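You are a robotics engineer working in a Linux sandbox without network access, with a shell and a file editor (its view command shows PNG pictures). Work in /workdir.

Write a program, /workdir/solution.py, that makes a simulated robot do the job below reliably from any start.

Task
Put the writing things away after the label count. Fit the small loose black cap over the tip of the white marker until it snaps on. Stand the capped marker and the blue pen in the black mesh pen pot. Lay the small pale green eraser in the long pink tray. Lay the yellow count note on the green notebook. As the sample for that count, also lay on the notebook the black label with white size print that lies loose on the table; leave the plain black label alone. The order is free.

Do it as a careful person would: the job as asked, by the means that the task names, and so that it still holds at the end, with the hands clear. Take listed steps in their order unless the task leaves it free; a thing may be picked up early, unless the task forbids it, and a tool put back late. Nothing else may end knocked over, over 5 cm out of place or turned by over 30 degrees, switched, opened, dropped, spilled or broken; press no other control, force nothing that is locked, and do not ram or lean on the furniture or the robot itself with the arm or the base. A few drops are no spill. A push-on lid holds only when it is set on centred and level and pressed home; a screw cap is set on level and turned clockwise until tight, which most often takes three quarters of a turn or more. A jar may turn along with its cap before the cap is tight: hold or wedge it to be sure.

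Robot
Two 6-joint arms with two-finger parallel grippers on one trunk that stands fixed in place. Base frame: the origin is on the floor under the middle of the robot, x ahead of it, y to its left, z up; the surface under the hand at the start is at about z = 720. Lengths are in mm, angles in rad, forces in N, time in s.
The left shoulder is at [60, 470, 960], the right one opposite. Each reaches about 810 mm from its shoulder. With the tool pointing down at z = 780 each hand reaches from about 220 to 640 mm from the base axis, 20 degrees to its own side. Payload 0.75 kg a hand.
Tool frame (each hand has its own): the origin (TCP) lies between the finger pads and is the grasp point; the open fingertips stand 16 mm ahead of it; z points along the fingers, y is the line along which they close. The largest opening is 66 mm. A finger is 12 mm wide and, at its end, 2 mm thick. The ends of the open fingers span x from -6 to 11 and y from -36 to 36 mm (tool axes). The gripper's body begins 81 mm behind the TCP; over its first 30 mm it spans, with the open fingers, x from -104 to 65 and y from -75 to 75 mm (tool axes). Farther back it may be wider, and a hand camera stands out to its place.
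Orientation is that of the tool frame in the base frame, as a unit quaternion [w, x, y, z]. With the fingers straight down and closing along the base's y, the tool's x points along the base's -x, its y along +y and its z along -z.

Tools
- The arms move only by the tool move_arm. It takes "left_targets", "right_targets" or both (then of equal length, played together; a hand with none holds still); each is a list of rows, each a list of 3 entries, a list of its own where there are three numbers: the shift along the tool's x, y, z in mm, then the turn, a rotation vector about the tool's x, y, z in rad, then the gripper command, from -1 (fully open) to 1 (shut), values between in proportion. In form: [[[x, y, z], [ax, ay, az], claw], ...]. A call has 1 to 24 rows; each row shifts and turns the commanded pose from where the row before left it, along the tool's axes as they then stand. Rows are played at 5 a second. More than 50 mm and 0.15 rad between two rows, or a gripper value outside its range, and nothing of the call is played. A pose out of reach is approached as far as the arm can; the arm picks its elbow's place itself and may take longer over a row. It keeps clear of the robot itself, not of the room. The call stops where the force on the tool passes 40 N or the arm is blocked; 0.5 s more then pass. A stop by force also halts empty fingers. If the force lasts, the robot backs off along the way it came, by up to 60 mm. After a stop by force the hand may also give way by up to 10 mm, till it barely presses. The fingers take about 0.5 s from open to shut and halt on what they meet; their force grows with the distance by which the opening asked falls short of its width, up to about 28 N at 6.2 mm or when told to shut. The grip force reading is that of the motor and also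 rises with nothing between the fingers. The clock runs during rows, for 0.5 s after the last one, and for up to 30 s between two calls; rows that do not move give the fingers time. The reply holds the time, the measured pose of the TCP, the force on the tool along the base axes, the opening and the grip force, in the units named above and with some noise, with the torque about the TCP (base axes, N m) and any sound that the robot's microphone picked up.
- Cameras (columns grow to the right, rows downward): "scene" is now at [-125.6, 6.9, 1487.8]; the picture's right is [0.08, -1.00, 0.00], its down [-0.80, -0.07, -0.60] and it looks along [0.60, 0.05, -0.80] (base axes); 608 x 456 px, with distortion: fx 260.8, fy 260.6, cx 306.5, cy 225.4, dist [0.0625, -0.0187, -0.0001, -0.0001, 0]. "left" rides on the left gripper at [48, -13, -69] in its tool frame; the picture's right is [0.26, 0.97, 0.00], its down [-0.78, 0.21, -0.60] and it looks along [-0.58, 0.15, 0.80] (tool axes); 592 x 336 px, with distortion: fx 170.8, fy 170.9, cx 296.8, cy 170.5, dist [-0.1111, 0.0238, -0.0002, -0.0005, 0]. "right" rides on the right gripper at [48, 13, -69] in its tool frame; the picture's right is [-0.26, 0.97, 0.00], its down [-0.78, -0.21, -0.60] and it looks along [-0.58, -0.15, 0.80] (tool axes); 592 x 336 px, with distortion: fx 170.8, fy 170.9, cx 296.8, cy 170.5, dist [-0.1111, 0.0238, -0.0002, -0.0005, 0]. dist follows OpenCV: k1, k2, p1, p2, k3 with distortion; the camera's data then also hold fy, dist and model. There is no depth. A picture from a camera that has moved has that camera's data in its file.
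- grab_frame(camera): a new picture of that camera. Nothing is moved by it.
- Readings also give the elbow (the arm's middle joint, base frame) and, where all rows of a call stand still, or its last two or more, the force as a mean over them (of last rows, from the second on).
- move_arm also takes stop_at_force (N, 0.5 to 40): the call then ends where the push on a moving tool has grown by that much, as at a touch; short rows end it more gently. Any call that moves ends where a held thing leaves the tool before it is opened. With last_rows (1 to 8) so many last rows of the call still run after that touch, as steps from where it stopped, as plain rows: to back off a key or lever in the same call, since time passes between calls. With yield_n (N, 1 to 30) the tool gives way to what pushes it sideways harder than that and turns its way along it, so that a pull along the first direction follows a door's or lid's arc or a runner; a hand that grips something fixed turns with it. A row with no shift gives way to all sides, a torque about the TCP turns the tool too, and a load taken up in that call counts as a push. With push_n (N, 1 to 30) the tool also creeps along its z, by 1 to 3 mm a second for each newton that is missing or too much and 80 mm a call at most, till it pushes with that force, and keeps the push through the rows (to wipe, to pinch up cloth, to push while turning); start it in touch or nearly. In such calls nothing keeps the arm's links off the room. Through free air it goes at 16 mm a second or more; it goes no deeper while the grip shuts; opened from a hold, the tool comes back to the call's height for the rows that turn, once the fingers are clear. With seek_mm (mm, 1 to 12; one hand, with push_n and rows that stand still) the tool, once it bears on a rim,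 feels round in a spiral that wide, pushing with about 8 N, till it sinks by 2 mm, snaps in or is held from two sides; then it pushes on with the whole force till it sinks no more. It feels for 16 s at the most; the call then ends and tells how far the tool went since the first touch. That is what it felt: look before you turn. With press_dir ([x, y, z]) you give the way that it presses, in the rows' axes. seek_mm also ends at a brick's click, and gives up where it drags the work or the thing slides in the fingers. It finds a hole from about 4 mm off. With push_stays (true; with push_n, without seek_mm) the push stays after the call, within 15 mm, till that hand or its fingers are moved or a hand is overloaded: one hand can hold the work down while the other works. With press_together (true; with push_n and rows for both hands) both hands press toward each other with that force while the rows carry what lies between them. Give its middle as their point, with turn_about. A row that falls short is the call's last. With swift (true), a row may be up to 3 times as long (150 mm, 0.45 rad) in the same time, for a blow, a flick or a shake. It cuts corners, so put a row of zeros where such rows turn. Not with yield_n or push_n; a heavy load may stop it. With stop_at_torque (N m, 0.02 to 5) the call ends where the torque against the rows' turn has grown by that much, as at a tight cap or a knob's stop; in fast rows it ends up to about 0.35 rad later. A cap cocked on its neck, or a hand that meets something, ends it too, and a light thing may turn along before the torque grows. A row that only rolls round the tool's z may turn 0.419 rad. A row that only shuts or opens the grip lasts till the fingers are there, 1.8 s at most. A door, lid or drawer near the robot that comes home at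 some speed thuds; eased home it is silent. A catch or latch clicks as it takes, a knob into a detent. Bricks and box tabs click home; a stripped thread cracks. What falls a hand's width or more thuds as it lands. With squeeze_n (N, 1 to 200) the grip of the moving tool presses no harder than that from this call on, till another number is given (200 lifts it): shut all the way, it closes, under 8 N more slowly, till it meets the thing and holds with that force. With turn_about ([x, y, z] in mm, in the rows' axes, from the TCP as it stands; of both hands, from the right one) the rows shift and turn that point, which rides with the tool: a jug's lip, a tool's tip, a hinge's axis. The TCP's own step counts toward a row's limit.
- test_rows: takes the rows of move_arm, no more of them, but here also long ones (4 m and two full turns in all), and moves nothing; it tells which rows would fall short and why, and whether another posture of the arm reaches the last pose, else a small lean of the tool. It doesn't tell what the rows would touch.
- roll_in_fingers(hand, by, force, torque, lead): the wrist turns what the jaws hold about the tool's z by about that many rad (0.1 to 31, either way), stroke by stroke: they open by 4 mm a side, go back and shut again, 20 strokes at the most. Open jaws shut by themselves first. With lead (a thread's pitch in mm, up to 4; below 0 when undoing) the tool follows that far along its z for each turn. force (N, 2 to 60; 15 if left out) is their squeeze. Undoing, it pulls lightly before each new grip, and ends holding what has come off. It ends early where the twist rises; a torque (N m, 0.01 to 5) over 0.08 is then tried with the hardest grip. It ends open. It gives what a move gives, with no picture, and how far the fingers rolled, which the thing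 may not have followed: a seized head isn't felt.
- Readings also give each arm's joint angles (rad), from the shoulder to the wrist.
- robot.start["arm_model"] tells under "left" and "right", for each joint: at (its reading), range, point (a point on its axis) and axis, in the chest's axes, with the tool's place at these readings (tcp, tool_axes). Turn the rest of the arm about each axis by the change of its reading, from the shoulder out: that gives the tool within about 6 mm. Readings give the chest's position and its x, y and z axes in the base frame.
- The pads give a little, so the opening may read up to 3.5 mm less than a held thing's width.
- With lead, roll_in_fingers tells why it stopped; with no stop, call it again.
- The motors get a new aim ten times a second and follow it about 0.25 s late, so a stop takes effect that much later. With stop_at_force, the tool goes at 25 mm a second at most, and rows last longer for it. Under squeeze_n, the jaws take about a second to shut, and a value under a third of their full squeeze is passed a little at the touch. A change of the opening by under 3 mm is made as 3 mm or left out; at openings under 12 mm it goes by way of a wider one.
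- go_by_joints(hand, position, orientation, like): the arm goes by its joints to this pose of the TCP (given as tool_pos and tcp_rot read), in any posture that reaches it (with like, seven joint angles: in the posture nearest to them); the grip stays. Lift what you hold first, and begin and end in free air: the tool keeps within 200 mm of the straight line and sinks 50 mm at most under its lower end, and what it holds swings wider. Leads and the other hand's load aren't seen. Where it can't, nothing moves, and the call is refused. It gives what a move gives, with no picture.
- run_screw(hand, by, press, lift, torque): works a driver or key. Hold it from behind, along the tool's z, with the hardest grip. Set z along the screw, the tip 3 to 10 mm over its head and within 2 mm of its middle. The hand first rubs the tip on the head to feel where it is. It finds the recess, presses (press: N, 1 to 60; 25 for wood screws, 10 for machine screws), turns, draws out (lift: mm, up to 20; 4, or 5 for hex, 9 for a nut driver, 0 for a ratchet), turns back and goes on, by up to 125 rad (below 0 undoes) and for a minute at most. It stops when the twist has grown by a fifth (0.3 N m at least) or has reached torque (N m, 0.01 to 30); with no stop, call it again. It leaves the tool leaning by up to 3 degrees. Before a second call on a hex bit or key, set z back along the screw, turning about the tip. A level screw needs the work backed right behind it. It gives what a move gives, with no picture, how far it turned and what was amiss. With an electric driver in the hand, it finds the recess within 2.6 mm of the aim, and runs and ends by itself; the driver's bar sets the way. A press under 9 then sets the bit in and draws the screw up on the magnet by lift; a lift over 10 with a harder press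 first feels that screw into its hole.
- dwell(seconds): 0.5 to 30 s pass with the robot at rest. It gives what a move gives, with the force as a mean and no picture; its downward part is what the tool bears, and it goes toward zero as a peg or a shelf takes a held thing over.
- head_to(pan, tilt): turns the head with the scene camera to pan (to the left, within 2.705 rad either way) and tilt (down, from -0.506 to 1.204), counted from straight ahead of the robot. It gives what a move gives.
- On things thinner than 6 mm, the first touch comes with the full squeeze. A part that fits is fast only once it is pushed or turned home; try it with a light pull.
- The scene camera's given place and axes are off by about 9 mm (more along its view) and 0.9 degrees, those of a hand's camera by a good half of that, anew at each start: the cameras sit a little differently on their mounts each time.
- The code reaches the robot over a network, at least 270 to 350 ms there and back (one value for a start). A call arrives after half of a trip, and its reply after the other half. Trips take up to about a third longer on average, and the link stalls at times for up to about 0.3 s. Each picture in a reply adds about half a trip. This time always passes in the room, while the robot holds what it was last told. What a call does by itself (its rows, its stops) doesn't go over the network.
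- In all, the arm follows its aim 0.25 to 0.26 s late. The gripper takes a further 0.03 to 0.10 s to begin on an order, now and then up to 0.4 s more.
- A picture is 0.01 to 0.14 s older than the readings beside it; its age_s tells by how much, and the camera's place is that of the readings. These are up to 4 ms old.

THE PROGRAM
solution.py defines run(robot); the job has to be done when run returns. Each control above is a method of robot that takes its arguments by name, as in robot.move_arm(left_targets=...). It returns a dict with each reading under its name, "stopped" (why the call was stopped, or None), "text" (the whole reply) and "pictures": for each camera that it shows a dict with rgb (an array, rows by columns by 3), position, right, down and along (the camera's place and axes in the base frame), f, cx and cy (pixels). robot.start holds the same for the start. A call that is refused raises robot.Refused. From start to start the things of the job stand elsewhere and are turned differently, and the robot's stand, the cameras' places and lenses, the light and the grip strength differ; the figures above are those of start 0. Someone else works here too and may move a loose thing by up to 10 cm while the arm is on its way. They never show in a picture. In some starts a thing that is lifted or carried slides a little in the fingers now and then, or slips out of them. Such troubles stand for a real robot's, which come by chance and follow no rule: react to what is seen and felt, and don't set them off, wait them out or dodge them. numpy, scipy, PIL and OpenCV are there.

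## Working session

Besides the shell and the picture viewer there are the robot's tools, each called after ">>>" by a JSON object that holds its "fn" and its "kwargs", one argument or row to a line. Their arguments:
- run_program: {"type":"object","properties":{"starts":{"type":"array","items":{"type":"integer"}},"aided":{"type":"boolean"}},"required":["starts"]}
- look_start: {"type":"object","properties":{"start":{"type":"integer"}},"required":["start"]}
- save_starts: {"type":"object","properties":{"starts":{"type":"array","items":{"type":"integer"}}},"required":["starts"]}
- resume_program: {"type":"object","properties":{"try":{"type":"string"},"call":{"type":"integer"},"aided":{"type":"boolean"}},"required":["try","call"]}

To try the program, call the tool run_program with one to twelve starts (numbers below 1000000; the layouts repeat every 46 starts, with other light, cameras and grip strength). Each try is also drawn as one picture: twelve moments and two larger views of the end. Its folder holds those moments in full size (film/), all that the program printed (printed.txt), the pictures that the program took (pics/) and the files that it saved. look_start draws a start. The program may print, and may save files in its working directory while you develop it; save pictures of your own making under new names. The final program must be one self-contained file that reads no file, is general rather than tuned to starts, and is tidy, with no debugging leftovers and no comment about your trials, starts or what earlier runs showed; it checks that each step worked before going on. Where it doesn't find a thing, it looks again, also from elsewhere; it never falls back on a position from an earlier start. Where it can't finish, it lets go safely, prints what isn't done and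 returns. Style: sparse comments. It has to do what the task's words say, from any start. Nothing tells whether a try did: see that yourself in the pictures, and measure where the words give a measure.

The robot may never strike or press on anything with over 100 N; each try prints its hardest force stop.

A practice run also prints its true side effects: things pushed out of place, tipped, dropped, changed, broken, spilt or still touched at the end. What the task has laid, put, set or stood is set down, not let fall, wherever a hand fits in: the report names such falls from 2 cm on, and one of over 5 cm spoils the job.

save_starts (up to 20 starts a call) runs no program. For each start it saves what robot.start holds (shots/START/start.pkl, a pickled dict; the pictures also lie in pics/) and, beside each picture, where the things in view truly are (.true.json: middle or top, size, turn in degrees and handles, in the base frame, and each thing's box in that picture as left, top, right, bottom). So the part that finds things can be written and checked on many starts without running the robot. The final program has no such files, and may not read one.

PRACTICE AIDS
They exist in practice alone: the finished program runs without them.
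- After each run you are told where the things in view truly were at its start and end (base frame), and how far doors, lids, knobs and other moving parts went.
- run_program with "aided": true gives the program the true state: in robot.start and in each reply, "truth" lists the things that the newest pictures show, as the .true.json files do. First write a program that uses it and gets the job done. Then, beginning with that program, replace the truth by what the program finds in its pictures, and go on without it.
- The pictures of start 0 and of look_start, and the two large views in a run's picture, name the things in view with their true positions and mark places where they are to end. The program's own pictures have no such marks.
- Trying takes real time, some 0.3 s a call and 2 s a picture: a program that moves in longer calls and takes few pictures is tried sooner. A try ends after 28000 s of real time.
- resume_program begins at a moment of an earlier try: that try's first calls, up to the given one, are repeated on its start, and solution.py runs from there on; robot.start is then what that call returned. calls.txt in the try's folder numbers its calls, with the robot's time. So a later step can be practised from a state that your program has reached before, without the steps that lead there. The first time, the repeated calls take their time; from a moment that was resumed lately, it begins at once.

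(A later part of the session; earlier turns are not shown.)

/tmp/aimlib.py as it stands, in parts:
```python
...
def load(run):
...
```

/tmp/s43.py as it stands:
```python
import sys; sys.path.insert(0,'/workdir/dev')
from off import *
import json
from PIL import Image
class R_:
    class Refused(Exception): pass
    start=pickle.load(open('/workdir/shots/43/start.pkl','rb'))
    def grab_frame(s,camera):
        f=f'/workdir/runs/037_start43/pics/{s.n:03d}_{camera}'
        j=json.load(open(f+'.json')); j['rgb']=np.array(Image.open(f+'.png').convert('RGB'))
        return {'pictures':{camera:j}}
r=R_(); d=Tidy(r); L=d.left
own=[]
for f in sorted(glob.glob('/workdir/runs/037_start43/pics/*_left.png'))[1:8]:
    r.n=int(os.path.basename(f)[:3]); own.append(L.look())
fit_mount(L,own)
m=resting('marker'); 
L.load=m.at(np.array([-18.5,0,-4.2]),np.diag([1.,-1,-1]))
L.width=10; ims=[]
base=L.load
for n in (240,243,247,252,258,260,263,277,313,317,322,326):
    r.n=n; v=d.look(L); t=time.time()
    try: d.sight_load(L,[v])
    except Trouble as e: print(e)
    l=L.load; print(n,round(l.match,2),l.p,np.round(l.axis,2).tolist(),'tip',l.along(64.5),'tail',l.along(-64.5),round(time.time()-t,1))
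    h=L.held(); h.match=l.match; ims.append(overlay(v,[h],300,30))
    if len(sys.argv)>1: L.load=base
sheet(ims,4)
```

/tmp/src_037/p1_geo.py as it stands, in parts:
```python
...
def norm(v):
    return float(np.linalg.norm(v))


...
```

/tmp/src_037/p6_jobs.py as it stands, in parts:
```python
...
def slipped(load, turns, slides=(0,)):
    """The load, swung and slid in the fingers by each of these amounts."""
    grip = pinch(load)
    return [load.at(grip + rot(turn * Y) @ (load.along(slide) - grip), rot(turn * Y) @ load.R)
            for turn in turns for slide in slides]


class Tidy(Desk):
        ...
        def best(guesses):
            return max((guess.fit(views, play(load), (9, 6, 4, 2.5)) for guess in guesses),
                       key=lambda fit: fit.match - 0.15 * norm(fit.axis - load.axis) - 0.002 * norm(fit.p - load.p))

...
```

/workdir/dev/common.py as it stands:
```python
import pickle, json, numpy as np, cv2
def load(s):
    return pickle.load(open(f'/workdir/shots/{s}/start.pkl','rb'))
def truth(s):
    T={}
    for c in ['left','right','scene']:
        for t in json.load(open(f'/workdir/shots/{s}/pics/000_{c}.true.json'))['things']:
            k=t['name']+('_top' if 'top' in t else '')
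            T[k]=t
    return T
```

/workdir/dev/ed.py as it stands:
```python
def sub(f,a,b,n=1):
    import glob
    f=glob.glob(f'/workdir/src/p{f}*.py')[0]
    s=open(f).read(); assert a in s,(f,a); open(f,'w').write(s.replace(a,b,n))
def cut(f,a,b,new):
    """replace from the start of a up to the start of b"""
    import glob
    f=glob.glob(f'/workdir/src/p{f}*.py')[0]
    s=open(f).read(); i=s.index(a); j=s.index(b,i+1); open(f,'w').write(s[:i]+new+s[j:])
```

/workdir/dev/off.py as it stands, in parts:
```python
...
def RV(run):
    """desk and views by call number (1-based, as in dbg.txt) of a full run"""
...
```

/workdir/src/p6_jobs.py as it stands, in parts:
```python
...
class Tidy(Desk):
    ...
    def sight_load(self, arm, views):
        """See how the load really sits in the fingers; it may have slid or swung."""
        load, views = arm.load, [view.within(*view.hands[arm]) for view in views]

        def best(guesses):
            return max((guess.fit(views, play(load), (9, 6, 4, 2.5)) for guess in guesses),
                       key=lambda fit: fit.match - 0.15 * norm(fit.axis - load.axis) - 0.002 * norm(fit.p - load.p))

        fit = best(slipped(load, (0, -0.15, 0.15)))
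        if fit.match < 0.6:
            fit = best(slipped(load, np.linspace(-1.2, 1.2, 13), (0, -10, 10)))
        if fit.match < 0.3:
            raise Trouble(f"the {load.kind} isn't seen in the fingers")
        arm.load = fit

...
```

```bash
cd /workdir; OMP_NUM_THREADS=1 python3 /tmp/s43.py fresh; cat dev/off.py; cat dev/trace.py; cat dev/fake.py | head -120
```

```text
240 0.53 [-2.2 -0.5 12.6] [0.39, -0.05, -0.92] tip [ 22.9  -3.4 -46.8] tail [-27.2   2.5  72. ] 0.6
243 0.37 [-2.6  0.5 15.1] [0.31, -0.03, -0.95] tip [ 17.3  -1.4 -46.2] tail [-22.5   2.4  76.4] 0.6
247 0.5 [-2.5  0.5 14.9] [0.29, -0.03, -0.96] tip [ 16.6  -1.5 -46.7] tail [-21.5   2.5  76.5] 0.7
252 0.78 [-9.4 -0.1 22.1] [0.43, -0.01, -0.9] tip [ 18.5  -0.4 -36. ] tail [-37.4   0.3  80.2] 0.7
258 0.48 [-9.2  0.3 23. ] [0.34, -0.03, -0.94] tip [ 12.5  -1.5 -37.7] tail [-30.9   2.   83.7] 0.8
260 0.46 [-15.7  -0.1  20.9] [0.57, -0.03, -0.82] tip [ 21.1  -1.7 -32.1] tail [-52.6   1.6  73.8] 0.8
263 0.4 [1.9 0.4 5.6] [0.29, -0.03, -0.96] tip [ 20.8  -1.6 -56. ] tail [-17.    2.5  67.2] 0.8
277 0.64 [ -4.5  -0.6 -22.2] [0.3, -0.01, 0.95] tip [15.1 -1.3 39.3] tail [-24.1   0.2 -83.6] 0.8
313 0.71 [-1.8 -0.3 17.5] [0.38, -0.07, -0.92] tip [ 22.6  -4.7 -42.1] tail [-26.3   4.1  77. ] 0.7
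317 0.61 [-10.2  -0.2 -17.7] [0.47, -0.04, 0.88] tip [20.  -2.7 39.3] tail [-40.4   2.3 -74.6] 0.7
322 0.62 [ -6.3  -0.  -22.1] [0.34, -0.01, 0.94] tip [15.8 -0.8 38.5] tail [-28.4   0.7 -82.6] 0.7
326 0.67 [ -4.6  -0.3 -22.3] [0.32, -0.02, 0.95] tip [16.1 -1.6 38.8] tail [-25.3   1.1 -83.3] 0.7
import sys,pickle,time,importlib; sys.path.insert(0,'/workdir/dev')
import glob,os
src=''.join(open(f).read() for f in sorted(glob.glob('/workdir/src/p*.py')))
exec(compile(src,'src','exec'))
np.set_printoptions(precision=1,suppress=True,linewidth=200)
class Replay:
    def __init__(s,run):
        D=pickle.load(open(f'/workdir/runs/{run}/log.pkl','rb')); s.start=D['start']; s.log=D['log']; s.truth={}
        for rep in [s.start]+[l[2] for l in s.log]:
            for t in rep.get('truth') or []: s.truth.setdefault(t['name']+('_top' if 'top' in t else ''),t)
    def grab_frame(s,camera): return s.cur
    def views(s,arms):
        out=[]
        for n,kw,rep in s.log:
            if n=='grab_frame':
                s.cur=rep; c=kw['camera']
                out.append(View(rep['pictures'][c]) if c=='scene' else arms[c].look())
            elif 'left_tool_pos' in rep:
                for a in arms.values(): a.take(rep)
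        return out
def lm_err(v,T):
    out=[]
    for n,z in(('lone size label',720.7),('tape tag',721),('stray blank label',720.7)):
        if n not in T: continue
        p=np.mean(T[n]['own_corners'],0) if 'own_corners' in T[n] else np.array(T[n]['centre'])
        if (v.p[2]-720)/norm(p-v.p)<0.55: continue
        G=grid(p[0]-25,p[0]+25,p[1]-25,p[1]+25,.5,z)
        if not v.sees(G).all(): continue
        o=v.sample(G).astype(float); d=np.linalg.norm(o-np.median(o.reshape(-1,3),0),axis=-1); b=(d>0.5*np.percentile(d,97)).astype(np.uint8)
        n_,lab,st,ce=cv2.connectedComponentsWithStats(b); i=1+np.argmax(st[1:,4])
        mo=cv2.moments(cv2.convexHull(np.argwhere(lab==i).astype(np.int32)))
        if 200<mo['m00']/4<600: out.append((n[:4],np.array([mo['m10'],mo['m01']])/mo['m00']*.5-25))
    return out
def calibrated(run,cal=None):
    r=Replay(run); A={s:Arm(r,s) for s in('left','right')}
    c=pickle.load(open(f'/workdir/dev/{cal or run}.cal','rb'))
    for s,a in A.items(): a.errors,a.mount=c[s]
    V=r.views(A)
    if not cal: V[0].p,V[0].R=c['scene']
    return r,A,V
RUNS=[f'005_start{s}' for s in(0,1,4,9,11,16)]
def gauge(V,T): return np.r_[np.median([e for v in V[1:] for n,e in lm_err(v,T)],0),0]
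def overlay(v,things,size=380,pad=14):
    uv=np.vstack([v.project(np.vstack(t.pieces())) for t in things]); c=(uv.min(0)+uv.max(0))/2; h=(uv.max(0)-uv.min(0)).max()/2+pad; s=size/2/h
    M=np.array([[s,0,size/2-s*c[0]],[0,s,size/2-s*c[1]]]); im=cv2.warpAffine(v.rgb[...,::-1],M,(size,size),flags=cv2.INTER_CUBIC)
    for t in things:
        for col,l,here,n in t.outline(v):
            for p in here: cv2.circle(im,tuple(np.int32((M@np.r_[p,1])*8)),8,(0,255,0) if t.kind!='notebook' else (0,0,255),-1,shift=3)
    cv2.putText(im,' '.join(f'{t.kind} {t.match:.2f}' for t in things),(2,12),0,.45,(0,255,255))
    return im
def sheet(ims,cols,name='a'):
    ims=list(ims)+[np.zeros_like(ims[0])]*(-len(ims)%cols)
    cv2.imwrite(f'/workdir/dev/v/{name}.png',np.vstack([np.hstack(ims[i:i+cols]) for i in range(0,len(ims),cols)]))
def RV(run):
    """desk and views by call number (1-based, as in dbg.txt) of a full run"""
    r=Replay(run); d=Tidy(r); c=pickle.load(open(f'/workdir/runs/{run}/cal.pkl','rb')); V={}
    for a in d.arms: a.errors,a.mount=c[a.side]
    d.head=c['scene']; A={a.side:a for a in d.arms}; T={}
    for i,(n,kw,rep) in enumerate(r.log):
        for t in rep.get('truth') or []: T={**T,t['name']+('_top' if 'top' in t else ''):t}
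        if n=='grab_frame':
            r.cur=rep; V[i+1]=v=d.look(A.get(kw['camera'])); v.T=T; v.cam=kw['camera']; v.poses={a.side:a.pose() for a in d.arms}
        elif 'left_tool_pos' in rep:
            for a in d.arms: a.take(rep)
    if c["scene"]: d.measure([v for i,v in V.items() if i<=38])
    return d,V
def full(v,things=(),s=1.0,tag=''):
    im=v.rgb[...,::-1].copy(); im[v.clear==0]=im[v.clear==0]//2+np.uint8([0,0,50])
    im=cv2.resize(im,None,fx=s,fy=s,interpolation=cv2.INTER_CUBIC)
    for t in things:
        for col,l,here,n in t.outline(v):
            for p in here: cv2.circle(im,tuple(np.int32(np.clip((p+.5)*s-.5,-9999,9999)*8)),8,(0,255,0),-1,shift=3)
    cv2.putText(im,tag+' '+' '.join(f'{t.kind} {t.match:.2f}' for t in things),(2,12),0,.45,(0,255,255))
    out=np.zeros((int(336*s),int(592*s),3),np.uint8); h,w=min(im.shape[0],out.shape[0]),min(im.shape[1],out.shape[1]); out[:h,:w]=im[:h,:w]
    return out
def thing(k,p,yaw=0,up=False):
    m=resting(k,upright=up or k=='pot'); return m.at(at_height(p,p[2] if len(p)>2 else m.p[2]),rot(np.radians(yaw)*Z)@m.R)
def crop(v,things=(),box=(230,10,390,200),s=2,tag=''):
    c=v.clear; v.clear=np.ones_like(c); im=full(v,things,s,''); v.clear=c
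    im=im[box[1]*s:box[3]*s,box[0]*s:box[2]*s].copy(); cv2.putText(im,tag,(2,12),0,.45,(0,255,255)); return im
def _ray(self, uv):
    t = (np.asarray(uv, float) - self.c) / self.f
    n = t.copy()
    for _ in range(20):
        n += 0.8 * (t - self.distort(n))
    return np.concatenate([n, np.ones_like(n[..., :1])], -1) @ self.R.T
View.ray=_ray
LOG=open('dbg.txt','w'); ROB=[None]; DEPTH=[0]
def log(*w):
    r=ROB[0]; print(f'[{len(r.log)}|{r.log[-1][2].get("time",0) if r.log else 0:.0f}]'+' '*DEPTH[0],*[np.round(x,2) if isinstance(x,(float,tuple,np.ndarray)) else x for x in w],file=LOG,flush=True)
def desc(t):
    if t is None: return 'None'
    s=f'{t.kind} {t.p} yaw {np.degrees(bearing(t.axis)):.0f} up {np.degrees(np.arcsin(np.clip(t.axis[2],-1,1))):.0f} m {t.match:.2f}'
    n=NAMES.get(t.kind.split()[-1]); T=ROB[0].truth
    return s+(f' true {T[n]["centre"]}' if n in T else '')
def wrap(cls,name,pre=None,post=None):
    f=getattr(cls,name)
    def g(s,*a,**k):
        if pre: pre(s,*a,**k)
        DEPTH[0]+=1
        try: r=f(s,*a,**k)
        except Exception as e:
            if pre: log('!!',name,type(e).__name__,e)
            raise
        finally: DEPTH[0]-=1
        if post: post(s,r,*a,**k)
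        return r
    setattr(cls,name,g)
def lean(a): return f'{a.side} p {a.pose()[0]} lean {np.degrees(np.arccos(min(1,-a.pose()[1][2,2]))):.0f} w {a.width} g {a.reply[a.side+"_grasp_force"]} F {a.reply[a.side+"_force"]}'
wrap(Tidy,'take_stock',lambda s,*a,**k:log('take_stock'),lambda s,r,*a,**k:[log('  ',desc(t),'DONE'*(n in s.done)) for n,t in s.things.items()])
wrap(Tidy,'refind',None,lambda s,r,kind,*a,**k:log('refind',r,desc(s.things[kind])))
wrap(Tidy,'pick',lambda s,a,k,*x:log('pick',a.side,k),lambda s,r,a,*x:log('picked',lean(a)))
wrap(Tidy,'lower',None,lambda s,r,a,p,*x:log('lowered',lean(a),'miss',a.pose()[0]-p))
wrap(Tidy,'set_down',lambda s,a,*x,**k:log('set_down',a.side,a.load.kind),lambda s,r,a,*x,**k:log('set',lean(a)))
wrap(Tidy,'sight_load',None,lambda s,r,a,*x,**k:log('sight',a.side,a.load.match,'in hand',a.load.p,np.round(a.load.axis,3).tolist(),desc(a.held())))
wrap(Tidy,'holding',None,lambda s,r,a:log('holding',a.side,r,a.width))
wrap(Tidy,'confirm',lambda s,k,a:log('confirm',k),lambda s,r,k,a:log('confirmed',desc(s.things[k])))
for n in('drag','meet','hand_over','try_cap','slide_cap_on','recover','withdraw'):
    wrap(Tidy,n,lambda s,*a,n=n,**k:log(n))
wrap(Arm,'send',None,lambda s,r,*a,**k:[log('STOP',s.side,r)] if r else [log('heard',l) for l in s.reply['text'].split('\n') if 'heard' in l])
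"""planning-only dry run on the saved layouts with a perfect robot"""
from off import *
from common import load,truth
import traceback
NAMES={'marker':'marker pen','pen':'pen','cap':'marker cap','pot':'pen pot','eraser':'eraser','note':'count note','label':'lone size label','notebook':'notebook','tray':'long pink tray'}
class FR:
    class Refused(Exception): pass
    def __init__(s,n): s.start=load(n)
def send(self,aims,openings=None,**o):
    if openings: self.opening=openings[-1]
    self.aim=aims[-1].copy(); self.q=self.goal.copy(); self.width=max(self.opening,12 if self.opening==0 else 0); CNT[0]+=1; CNT[1]+=len(aims)
CNT=[0,0]
Arm.send=send; Arm.take0=Arm.take
Arm.settle=lambda *a,**k:True
Arm.lift_off=lambda *a,**k:None
Arm.anchor=lambda *a,**k:None
def _fit(s,*a,**k):
    s.match=1; return s
Thing.fit=_fit
Arm.FRICTION=np.zeros((2,6)).tolist()
class F(Tidy):
    def look(s,arm=None,focus=None): return None
    def refind(s,*a,**k): return 0
    def holding(s,a): return True
    def find(s,*a,**k): return None
    def touch_down(s,*a): pass
    def feel_floor(s,*a): pass
    def between_fingers(s,*a): return True
    def approach(s,*a,**k): s.printed=True; return Tidy.approach(s,*a,**k)
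    def sight_load(s,*a,**k): return 1
    def confirm(s,k,a): s.done.add(k); s.ev.append(k[:4]+'!')
    def take_stock(s,v=None): pass
    def survey(s): pass
    def slide_cap_on(s):
        s.line_up(SEAT+68); s.line_up(SEAT); s.right.snapped=True; return 0
    def sight_both(s,v): pass
    def look_between(s): return []
    def drag(s,k,x): Tidy.drag(s,k,x); s.ev.append('slide')
    def lay_down(s,a,b=None,**k): Tidy.lay_down(s,a,b,**k); s.ev.append('lay-'+a.side[0])
    def grasp(s,a,k,p,R):
        t=s.things[k]; gap=s.clearance(a,PICK_WIDTH[k],[k])(p,R)
        s.ev.append(f'{a.side[0]}:{k[:4]}(p{np.degrees(np.arcsin(R[2,0])):.0f} r{np.degrees(np.arcsin(R[2,1])):.0f} s{0 if t.upright else np.degrees(np.arcsin(np.clip(R[:,1]@t.axis,-1,1))):.0f} g{gap:.0f})')
        return Tidy.grasp(s,a,k,p,R)
def setup(n,moved=None):
    T=truth(n); r=FR(n); d=F(r); d.ev=[]; d.printed=True
    for a in d.arms: a.take=lambda r:None; a.q=a.goal=a.aim=a.solve(*station(a,PARK))
    ref=None
    for k,off in(('count note',(0,0)),('lone size label',(40,110)),('marker pen',(36,11)),('marker cap',(161,140)),('tape tag',(-83,100))):
        if k in T: ref=np.array(T[k]['centre'][:2])+off; break
    for k,off in(('count note',(0,0)),('lone size label',(40,110)),('marker pen',(36,11)),('marker cap',(161,140))):
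        T.setdefault(k,{'centre':[*(ref-off),720],**({'yaw':-90} if 'marker' in k else {})})
    T.setdefault('long pink tray',{'centre':[ref[0]+26,ref[1]-295,725],'yaw':-90})
    T.setdefault('pen pot',{'centre':{1:[291,-198,0],5:[330,-260,0],15:[340,-300,0]}.get(n),'yaw':0})
    for k,nm in NAMES.items():
        if nm not in T: print('   missing',nm); continue
        t=T[nm]; m=resting(k,upright=k in('cap','pot'))
        d.things[k]=m.at(at_height(t['centre'],m.p[2]),rot(np.radians(t.get('yaw',20)+{'marker':90,'pen':180}.get(k,0))*Z)@m.R)
    d.near=ref[0]-270; d.back=d.near+325; d.end=500; d.fence(ref[1]-180)
    return d
if __name__=='__main__':
    for n in map(int,sys.argv[1:]):
        d=setup(n); t=time.time(); CNT[:]=0,0
        try: d.work()
        except Exception as e: traceback.print_exc(limit=-3)
        print(n,*d.ev,'LEFT' if d.left_to_do() else '',*d.left_to_do(),CNT,round(time.time()-t),flush=True)
```

```bash
cd /workdir; ls runs | tail -60; grep -h "sight" runs/03[0-3]_start*/dbg.txt | head -40; cat runs/037_start43/printed.txt; head -c 1500 shots/0/pics/000_scene.true.json
```

```text
028_start9
029_start0
029_start1
029_start11
029_start16
029_start4
029_start9
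030_start46
030_start48
030_start55
030_start66
030_start70
030_start71
030_start73
030_start74
030_start76
030_start77
031_start66
031_start74
031_start77
031_start78
031_start79
031_start80
031_start81
031_start83
031_start85
032_start185
032_start188
032_start189
032_start191
032_start192
032_start193
032_start195
032_start196
032_start198
032_start201
032_start203
032_start207
033_start198
034_start198
035_start188
035_start50
035_start69
035_start74
035_start84
035_start96
036_start130
036_start176
036_start188
036_start84
037_start1001
037_start2002
037_start3003
037_start40
037_start4004
037_start41
037_start42
037_start43
037_start44
037_start45
[272|0]   sight left 0.86 in hand [-17.9   0.   -5.5] [1.0, -0.009, -0.02] marker [392.3  54.8 802.5] yaw -112 up 56 m 0.00 true [390.0, 54.0, 802.0]
[309|0] sight right 0.84 in hand [-0.3  0.4 59.1] [0.01, 0.003, -1.0] capped marker [384.8  52.3 802.5] yaw -108 up 54 m 0.00 true [383.0, 53.0, 801.0]
[312|0]  sight right 0.81 in hand [-1.8  0.  60.9] [0.01, 0.003, -1.0] capped marker [ 439.  -313.8  923.4] yaw -114 up 80 m 0.00 true [436.0, -314.0, 925.0]
[374|0]   sight left 0.76 in hand [-25.3   0.8  -0.5] [0.999, 0.004, -0.053] pen [377.1  71.1 805.1] yaw -90 up 47 m 0.00 true [376.0, 72.0, 806.0]
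[382|0]  sight left 0.68 in hand [-25.3   1.    0.4] [1.0, 0.006, -0.026] pen [377.   71.5 806.1] yaw -90 up 46 m 0.00 true [376.0, 73.0, 808.0]
[389|0]  sight left 0.66 in hand [-25.3   1.1   0.4] [1.0, 0.006, -0.024] pen [377.4  71.4 807.5] yaw -91 up 46 m 0.00 true [377.0, 73.0, 809.0]
[399|0] sight right 0.8 in hand [-1.  -0.2 45. ] [-0.02, 0.026, -0.999] pen [378.4  70.  808.5] yaw -88 up 48 m 0.00 true [377.0, 71.0, 808.0]
[403|0]  sight right 0.66 in hand [-1.4 -0.2 48. ] [-0.012, 0.027, -1.0] pen [ 457.5 -279.9  946.6] yaw 98 up 78 m 0.00 true [455.0, -279.0, 949.0]
[240|0]   sight left 0.89 in hand [-17.3  -0.1  -4. ] [1.0, -0.015, -0.027] marker [322.2  66.5 810.6] yaw -89 up 47 m 0.00 true [328.0, 66.0, 810.0]
[273|0] sight right 0.87 in hand [-1.   0.9 51.6] [0.014, -0.027, -1.0] capped marker [322.1  61.7 807.8] yaw -90 up 46 m 0.00 true [328.0, 63.0, 807.0]
[277|0]  sight right 0.89 in hand [-2.  -0.3 54.5] [0.004, -0.005, -1.0] capped marker [ 368.2 -192.4  919.3] yaw 79 up 78 m 0.00 true [373.0, -191.0, 921.0]
[342|0]   sight left 0.71 in hand [-23.8   0.3  -1.2] [0.997, 0.013, -0.075] pen [321.6  75.4 808.2] yaw -92 up 40 m 0.00 true [327.0, 72.0, 805.0]
[345|0]   sight left 0.73 in hand [-23.8  -0.1  -2.9] [0.999, 0.037, 0.015] pen [324.1  65.4 795.8] yaw -93 up 49 m 0.00 true [329.0, 59.0, 793.0]
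[353|0]  sight left 0.66 in hand [-23.2   1.8   4. ] [0.986, -0.012, -0.166] pen [319.5  60.9 789.8] yaw -85 up 59 m 0.00 true [327.0, 60.0, 791.0]
[358|0]  sight left 0.67 in hand [-23.3   2.    4.2] [0.985, -0.017, -0.171] pen [319.   61.  789.2] yaw -85 up 59 m 0.00 true [326.0, 60.0, 790.0]
[368|0] sight right 0.72 in hand [-0.6  0.3 51.1] [0.017, 0.001, -1.0] pen [318.8  59.8 787.6] yaw -82 up 59 m 0.00 true [326.0, 60.0, 788.0]
[371|0]  sight right 0.6 in hand [-3.9  0.1 60.8] [0.01, 0.004, -1.0] pen [ 367.3 -236.7  931.8] yaw -94 up 79 m 0.00 true [373.0, -243.0, 942.0]
[198|0]   sight left 0.89 in hand [-17.9  -0.1  -6.5] [0.999, -0.013, -0.035] marker [323.8  69.1 810.8] yaw -90 up 47 m 0.00 true [329.0, 70.0, 809.0]
[234|0] sight right 0.88 in hand [-1.8  1.  55.5] [0.006, -0.033, -0.999] capped marker [324.7  64.4 807.4] yaw -91 up 45 m 0.00 true [330.0, 67.0, 806.0]
[237|0]  sight right 0.87 in hand [-2.8  0.  58.3] [-0.002, -0.015, -1.0] capped marker [ 316.3 -209.8  923.5] yaw 139 up 80 m 0.00 true [322.0, -208.0, 925.0]
[304|0]   sight left 0.76 in hand [-25.6   0.8  -7.8] [0.996, -0.013, 0.086] pen [320.8  72.4 808.2] yaw -89 up 50 m 0.00 true [327.0, 73.0, 809.0]
[309|0]  sight left 0.68 in hand [-25.6   0.9  -6.9] [0.988, 0.004, 0.154] pen [319.9  71.5 808.6] yaw -91 up 46 m 0.00 true [326.0, 73.0, 810.0]
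[315|0]  sight left 0.69 in hand [-25.5   0.9  -7.3] [0.987, 0.005, 0.161] pen [319.9  71.4 809.7] yaw -91 up 45 m 0.00 true [326.0, 73.0, 811.0]
[321|0] sight right 0.76 in hand [ 0.6 -0.4 49.1] [0.002, 0.0, -1.0] pen [320.7  71.7 810. ] yaw -91 up 45 m 0.00 true [327.0, 73.0, 810.0]
[325|0]  sight right 0.72 in hand [-1.2 -0.8 53.6] [0.015, 0.015, -1.0] pen [ 356.4 -232.6  938.7] yaw -38 up 78 m 0.00 true [363.0, -231.0, 944.0]
[247|0]   sight left 0.73 in hand [-19.5  -0.1 -13. ] [0.943, -0.007, 0.332] marker [347.9  65.6 855.5] yaw -66 up 46 m 0.00 true [350.0, 64.0, 853.0]
[285|0] sight right 0.8 in hand [-0.1  0.4 56.2] [-0.001, -0.026, -1.0] capped marker [348.9  58.7 848.7] yaw -66 up 46 m 0.00 true [350.0, 62.0, 847.0]
[289|0]  sight right 0.85 in hand [-1.4  0.2 60.8] [-0.021, -0.012, -1.0] capped marker [ 337.4 -326.3  923.8] yaw 33 up 77 m 0.00 true [335.0, -326.0, 927.0]
[554|0]   sight left 0.68 in hand [-20.8  -0.1  -4. ] [0.997, 0.018, -0.076] pen [326.6 121.2 837.3] yaw -91 up 50 m 0.00 true [330.0, 121.0, 837.0]
[561|0]  sight left 0.58 in hand [-20.8   0.5  -1.9] [0.999, 0.029, -0.023] pen [324.7 120.4 836.3] yaw -92 up 47 m 0.00 true [328.0, 122.0, 837.0]
[567|0]  sight left 0.62 in hand [-20.8   0.8  -1.4] [1.0, 0.027, -0.011] pen [324.5 120.2 836.5] yaw -92 up 46 m 0.00 true [328.0, 122.0, 838.0]
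[577|0] sight right 0.74 in hand [-0.6  0.7 46.2] [0.016, -0.015, -1.0] pen [324.9 118.8 837.9] yaw -93 up 45 m 0.00 true [328.0, 121.0, 837.0]
[581|0]  sight right 0.63 in hand [-0.7 -0.1 48.2] [0.047, -0.012, -0.999] pen [ 294.7 -329.1  940.9] yaw 160 up 80 m 0.00 true [293.0, -326.0, 943.0]
[224|0]   sight left 0.89 in hand [-20.1  -0.   -4.8] [0.999, -0.007, -0.041] marker [369.1  65.5 811.7] yaw -89 up 48 m 0.00 true [375.0, 65.0, 810.0]
[259|0] sight right 0.86 in hand [-0.5  0.8 55.9] [0.0, -0.02, -1.0] capped marker [373.3  65.8 805.2] yaw -90 up 47 m 0.00 true [378.0, 68.0, 804.0]
[262|0]  sight right 0.87 in hand [-0.   0.1 58.2] [-0.012, -0.01, -1.0] capped marker [ 406.9 -360.3  921.5] yaw 109 up 80 m 0.00 true [413.0, -360.0, 923.0]
[327|0]   sight left 0.79 in hand [-25.1   0.7  -4.7] [0.999, 0.003, -0.042] pen [368.7  72.1 805.7] yaw -90 up 48 m 0.00 true [375.0, 71.0, 805.0]
[335|0]  sight left 0.7 in hand [-25.1   0.9  -3.8] [1.0, 0.007, -0.008] pen [368.5  70.9 807.6] yaw -90 up 46 m 0.00 true [375.0, 70.0, 808.0]
[342|0]  sight left 0.67 in hand [-24.8   1.1  -3.2] [1.0, 0.005, -0.012] pen [368.6  70.3 808.9] yaw -90 up 47 m 0.00 true [375.0, 70.0, 809.0]
[352|0] sight right 0.8 in hand [-0.5  1.1 46.6] [-0.002, 0.004, -1.0] pen [369.2  68.9 810.1] yaw -90 up 47 m 0.00 true [375.0, 69.0, 809.0]
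capped marker: the hands find no place to meet
capped marker: the marker wasn't found
capped marker: the marker wasn't found
capped marker: the marker wasn't found
capped marker: the marker wasn't found
capped marker: the marker wasn't found
capped marker: the marker wasn't found
capped marker: the marker wasn't found
capped marker: the marker wasn't found
Not done: capped marker
{"time_s": 0.0, "things": [{"name": "marker pen", "centre": [464.0, -51.0, 727.0], "size": [14.0, 14.0, 129.0], "yaw": -90.0, "tilt": 90, "foot_top_z": [718.0, 735.0], "box": [337, 207, 341, 237]}, {"name": "pen pot", "top": [447.0, -298.0, 724.0], "size": [55.0, 55.0], "yaw": 97.0}, {"name": "pen", "centre": [323.0, 41.0, 725.0], "size": [142.0, 12.0, 10.0], "yaw": -172.0, "tilt": 0, "foot_top_z": [720.0, 730.0], "box": [308, 235, 313, 272]}, {"name": "eraser", "centre": [372.0, -435.0, 723.0], "size": [24.0, 10.0, 7.0], "yaw": 3.0, "tilt": 0, "foot_top_z": [720.0, 727.0], "box": [455, 250, 460, 256]}, {"name": "pen tray", "top": [531.0, -348.0, 724.0], "size": [412.0, 35.0], "yaw": 89.0}, {"name": "count note", "centre": [500.0, -40.0, 720.0], "corners": [[529.0, -53.0, 721.0], [515.0, -12.0, 721.0], [471.0, -27.0, 721.0], [486.0, -68.0, 720.0]], "top_z": 721.0, "own_corners": [[471.0, -27.0, 721.0], [486.0, -68.0, 720.0], [529.0, -53.0, 721.0], [515.0, -12.0, 721.0]], "lies_open": 1.0, "box": [329, 209, 344, 220]}, {"name": "notebook", "centre": [412.0, 297.0, 726.0], "size": [155.0, 210.0, 13.0], "yaw": 27.0, "tilt": 0, "foot_top_z": [720.0, 733.0], "box": [206, 201, 275, 252]}, {"name": "lone size label", "centre": [460.0, -150.0, 721.0], "corners": [[474.0, -152.0, 721.0], [469.0, -139.0, 721.0], [446.0, -148.0, 721.0], [451.0, -161.0, 721.0]], "top_z": 721.0, "own_corners": [[446.0, -148.0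, 721.0], [451.0, -161.0, 721.0], [474.0, -152.0, 721.0], [469.0, -139.0, 721.0]]
```

```bash
cd /workdir; cat > /tmp/e1.py <<'EOF'
import sys; sys.path.insert(0,'/workdir/dev')
from ed import *
sub(6,'''        if fit.match < 0.6:
            fit = best(slipped(load, np.linspace(-1.2, 1.2, 13), (0, -10, 10)))
''','''        if fit.match < 0.6:
            swung = slipped(load, np.linspace(-1.6, 1.6, 17), (0, -10, 10, -20, 20))
            fit = best([fit] + [guess for guess in swung if guess.bottom > -60])
''')
EOF
python3 /tmp/e1.py; OMP_NUM_THREADS=1 python3 /tmp/s43.py fresh
python3 - <<'EOF'
import json,glob,numpy as np
C=[];M=[]
for s in range(46):
    fs=glob.glob(f'/workdir/shots/{s}/pics/*.true.json'); T={}
    for f in fs:
        for t in json.load(open(f))['things']:
            if 'centre' in t: T[t['name']]=t['centre']
    if 'marker cap' in T: C.append(T['marker cap']); 
    if 'marker pen' in T: M.append(T['marker pen'])
C=np.array(C);M=np.array(M)
print(len(C),C.min(0),C.max(0)); print(np.sort(C[:,1])); print(np.sort(np.linalg.norm(C[:,:2]-[60,-470],axis=1)).round())
print(M.min(0),M.max(0))
EOF
grep -h "calib\|end" runs/032_start*/dbg.txt | head -20
```

```text
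240 0.94 [ 0.7 -0.4 32.6] [0.15, 0.0, -0.99] tip [ 10.4  -0.3 -31.1] tail [-9.1 -0.6 96.4] 1.0
243 0.64 [ 0.6 -0.2 31. ] [0.15, 0.01, -0.99] tip [ 10.    0.4 -32.8] tail [-8.8 -0.7 94.9] 0.9
247 0.57 [-0.8 -0.2 32.7] [0.05, 0.02, -1.0] tip [  2.6   1.3 -31.6] tail [-4.3 -1.7 97.1] 0.9
252 0.98 [ 2.5 -0.5 33.9] [0.07, 0.02, -1.0] tip [  7.1   0.5 -30.4] tail [-2.1 -1.5 98.2] 0.9
258 0.87 [ 3.1 -0.4 31. ] [0.06, 0.01, -1.0] tip [  7.1   0.4 -33.4] tail [-0.8 -1.2 95.3] 0.9
260 0.61 [ 2.8 -0.2 32.6] [0.07, 0.01, -1.0] tip [  7.2   0.5 -31.7] tail [-1.7 -1.  97. ] 1.0
263 0.85 [ 3.4 -0.2 26.9] [0.07, 0.01, -1.0] tip [  7.8   0.3 -37.4] tail [-1.1 -0.7 91.3] 0.9
277 0.94 [ 3.5 -0.  38.9] [0.07, -0.0, -1.0] tip [  7.9  -0.1 -25.5] tail [ -0.8  -0.  103.2] 0.9
313 0.94 [ 4.  -0.1 38. ] [0.06, 0.0, -1.0] tip [  7.7   0.1 -26.4] tail [  0.3  -0.2 102.4] 0.9
317 0.86 [ 4.3 -0.3 32.5] [0.04, 0.01, -1.0] tip [  7.    0.4 -31.9] tail [ 1.6 -1.1 96.9] 0.9
322 0.79 [ 4.8 -0.2 31.8] [0.04, 0.0, -1.0] tip [  7.1   0.  -32.6] tail [ 2.4 -0.3 96.3] 1.0
326 0.87 [ 3.3  0.2 39.2] [0.07, -0.01, -1.0] tip [  7.9  -0.2 -25.2] tail [ -1.2   0.6 103.5] 0.9
36 [ 239. -180.  736.] [339. -80. 736.]
[-180. -180. -180. -180. -180. -180. -180. -180. -180. -180. -180. -180.
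 -180. -180. -180. -180. -180. -180. -180. -130. -130. -130. -130. -130.
 -130. -130. -130. -130. -130.  -80.  -80.  -80.  -80.  -80.  -80.  -80.]
[370. 370. 370. 384. 402. 402. 402. 402. 402. 402. 402. 402. 402. 402.
 402. 402. 402. 402. 402. 402. 410. 410. 410. 410. 440. 440. 440. 440.
 440. 452. 452. 452. 452. 452. 452. 452.]
[364. -51. 727.] [464.  49. 727.]
[38|89] calib None
[38|92] calib None
[38|89] calib None
[38|87] calib None
[38|88] calib None
[38|88] calib None
[38|87] calib None
[38|89] calib None
[38|89] calib None
[38|90] calib None
[38|88] calib None
[38|89] calib None
```

```bash
cd /workdir; sed -n 305,342p src/p6_jobs.py; sed -n 1,75p src/p1_geo.py; cd dev; OMP_NUM_THREADS=1 python3 - <<'EOF'
from off import *
for r in ('032_start185','032_start188','032_start191','032_start196'):
    d,V=RV(r); print(r,d.near,d.back,d.end)
EOF
cat dbg.py
```

```text
            swung = slipped(load, np.linspace(-1.6, 1.6, 17), (0, -10, 10, -20, 20))
            fit = best([fit] + [guess for guess in swung if guess.bottom > -60])
        if fit.match < 0.3:
            raise Trouble(f"the {load.kind} isn't seen in the fingers")
        arm.load = fit

    def spots(self, step=20):
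        return grid(max(self.near + 60, 240), self.back - 40, -330, 330, step).reshape(-1, 3)

    def gap(self, points, ignore=()):
        """Room on the table around these points."""
        return np.min([thing.distance(points + 2 * Z) for thing in self.obstacles(ignore)], 0)

    def lay_down(self, arm, for_arm=None, tilts=(0,)):
        """Set the load on a free part of the table, within easy reach of an arm."""
        kind, for_arm = arm.load.kind, for_arm or arm
        spots = self.spots()

        def targets():
            for turn, tilt in itertools.product(ROUND, tilts):
                thing = arm.load.at(np.zeros(3), rot(turn * Z) @ self.rested[kind] @ rot(-tilt * Y))
                ends = np.linspace(-1, 1, 7)[:, None, None] * thing.high[0] * level(thing.axis)
                gaps = self.gap(spots + ends).min(0)
                far = np.linalg.norm(spots - at_height(for_arm.shoulder, TABLE), axis=1)
                costs = 8 * ramp(gaps, 50, 15) + 0.15 * np.maximum(far - 530, 0) + 5 * ramp(spots[:, 0], 300, 240)
                costs += 0.005 * np.linalg.norm(spots - arm.pose()[0], axis=1) + 1 - np.cos(turn) + 40 * tilt
                height = (4 if kind in SHEETS else 0.5) - thing.bottom
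                for k in np.flatnonzero(gaps > 12):
                    yield costs[k], thing.at(spots[k] + height * Z)

        self.set_down(arm, targets)
        thing = self.things[kind]
        model = resting(kind, upright=thing.upright)
        self.things[kind] = model.at(at_height(thing.p, model.p[2]), rot(bearing(thing.axis) * Z) @ model.R)

    def cross_grips(self, thing, places=(0,), pitches=range(-40, 41, 10), rolls=(0, 8, -8, 15, -15),
                    skews=range(-30, 31, 15)):
        """Grips across a lying thing. A skew grip turns it as the fingers shut, which needs room."""
"""Tidy the writing things after the label count.

Both arms are first calibrated against the table from their own pictures. All
poses are then true base-frame poses of the point between the fingertips.
"""
import collections
import contextlib
import copy
import functools
import itertools

import cv2
import numpy as np
from scipy.ndimage import map_coordinates
from scipy.optimize import least_squares
from scipy.spatial import cKDTree
from scipy.spatial.transform import Rotation

TABLE = 720.0
OPEN = 66.0
TIP = np.array([3.4, 0.0, 16.0])  # between the fingertips, in the tool frame
BODY = 97.0  # from the fingertips back to the gripper's body
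X, Y, Z = np.eye(3)


class Trouble(Exception):
    """A step did not work out."""


class Blocked(Trouble):
    """A step is out of reach, or there is no room for it yet."""


# ---------------------------------------------------------------- geometry

def norm(v):
    return float(np.linalg.norm(v))


def unit(v):
    return np.asarray(v, float) / max(norm(v), 1e-9)


def rot(v):
    return cv2.Rodrigues(np.asarray(v, float))[0]


def rotvec(R):
    return Rotation.from_matrix(R).as_rotvec()


def heading(angle):
    return np.array([np.cos(angle), np.sin(angle), 0.0])


def bearing(v):
    return float(np.arctan2(v[1], v[0]))


def level(v):
    return np.array([v[0], v[1], 0.0])


def at_height(p, z):
    return np.array([p[0], p[1], z], float)


def downward(yaw=0.0, lean=0.0, toward=0.0):
    """Fingers down, turned by yaw, then leaning to point toward a bearing."""
    return rot(lean * np.cross(heading(toward), Z)) @ rot(yaw * Z) @ np.diag([-1.0, 1.0, -1.0])


def frame(x, z):
    """Axes with the first along x and the last as near to z as can be."""
    y = unit(np.cross(z, x))
032_start185 192.0 508.0 448.0
032_start188 152.0 452.0 448.0
032_start191 236.0 561.0 400.0
032_start196 184.0 509.0 448.0
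import pickle
np.set_printoptions(precision=1,suppress=True,linewidth=200)
def TT(rep):
    return {x['name']+('_top' if 'top' in x else ''):x for x in rep['truth']}
class Rec:
    """records pictures and readings"""
    def __init__(s,r): s._r=r; s.start=r.start; s.Refused=r.Refused; s.log=[]; s.truth=TT(r.start) if 'truth' in r.start else {}
    def __getattr__(s,n):
        def f(**kw):
            rep=getattr(s._r,n)(**kw); s.log.append((n,kw,dict(rep)))
            if rep.get('truth'): s.truth.update(TT(rep))
            return rep
        return f
    def dump(s): pickle.dump(dict(start=dict(s.start),log=s.log),open('log.pkl','wb'))
def loadcal(robot,A):
    c=min(CALS,key=lambda c:norm(np.array(c[0])-robot.start['left_tool_pos']))[1]
    for s,a in A.items(): a.errors,a.mount=c[s]
    return c
def st(a,tag=''):
    p,R=a.pose(); g,G=a.pose(a.goal)
    ex=[l for l in a.reply['text'].split('\n') if not l.startswith(('time','left_','right_','chest','head','left joints','right joints'))]
    print(tag,a.side[0],'t',a.reply['time'],'p',p,'err',p-g,np.degrees(rotvec(R@G.T)),'F',a.force,'w',a.width,a.grip,*ex)
def tr(robot,n):
    t=robot.truth[n]; print('   ',n,t['centre'],t.get('own_corners',''),t.get('lies_open',''),t.get('tilt',''),t.get('top_z',''))
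def sheet(robot,a,n,tag=''):
    a.look(); t=robot.truth[n]; c=np.array(t['own_corners']); e=[norm(c[i]-c[i-1]) for i in range(4)]
    print('   ',tag,t['centre'],'edges',np.array(e),'open',t['lies_open'],'top',t['top_z'],'w',a.width,a.grip)
    k=int(np.argmax(e)); return c.mean(0),bearing(c[k]-c[k-1])
NAMES={'marker':'marker pen','pen':'pen','cap':'marker cap','pot':'pen pot','eraser':'eraser','note':'count note','label':'lone size label','notebook':'notebook','tray':'long pink tray'}
def quick(robot,cls,only=None):
    """desk with stored calibration and true places"""
    d=cls(robot); c=loadcal(robot,{'left':d.left,'right':d.right}); T=robot.truth; d.G=c['gauge']
    for k,n in NAMES.items():
        t=c['truth'][n]; m=resting(k,upright=k in('cap','pot'))
        d.things[k]=m.at(at_height(t['centre']+d.G,m.p[2]),rot(np.radians(t.get('yaw',20)+{'marker':90,'pen':180}.get(k,0))*Z)@m.R)
    d.near=d.things['note'].p[0]-270; d.back=d.near+325; d.end=500
    d.fence(d.things['note'].p[1]-180)
    return d
def snum(robot): 
    import os; return int(os.getcwd().split('start')[-1].split('_')[0])
```

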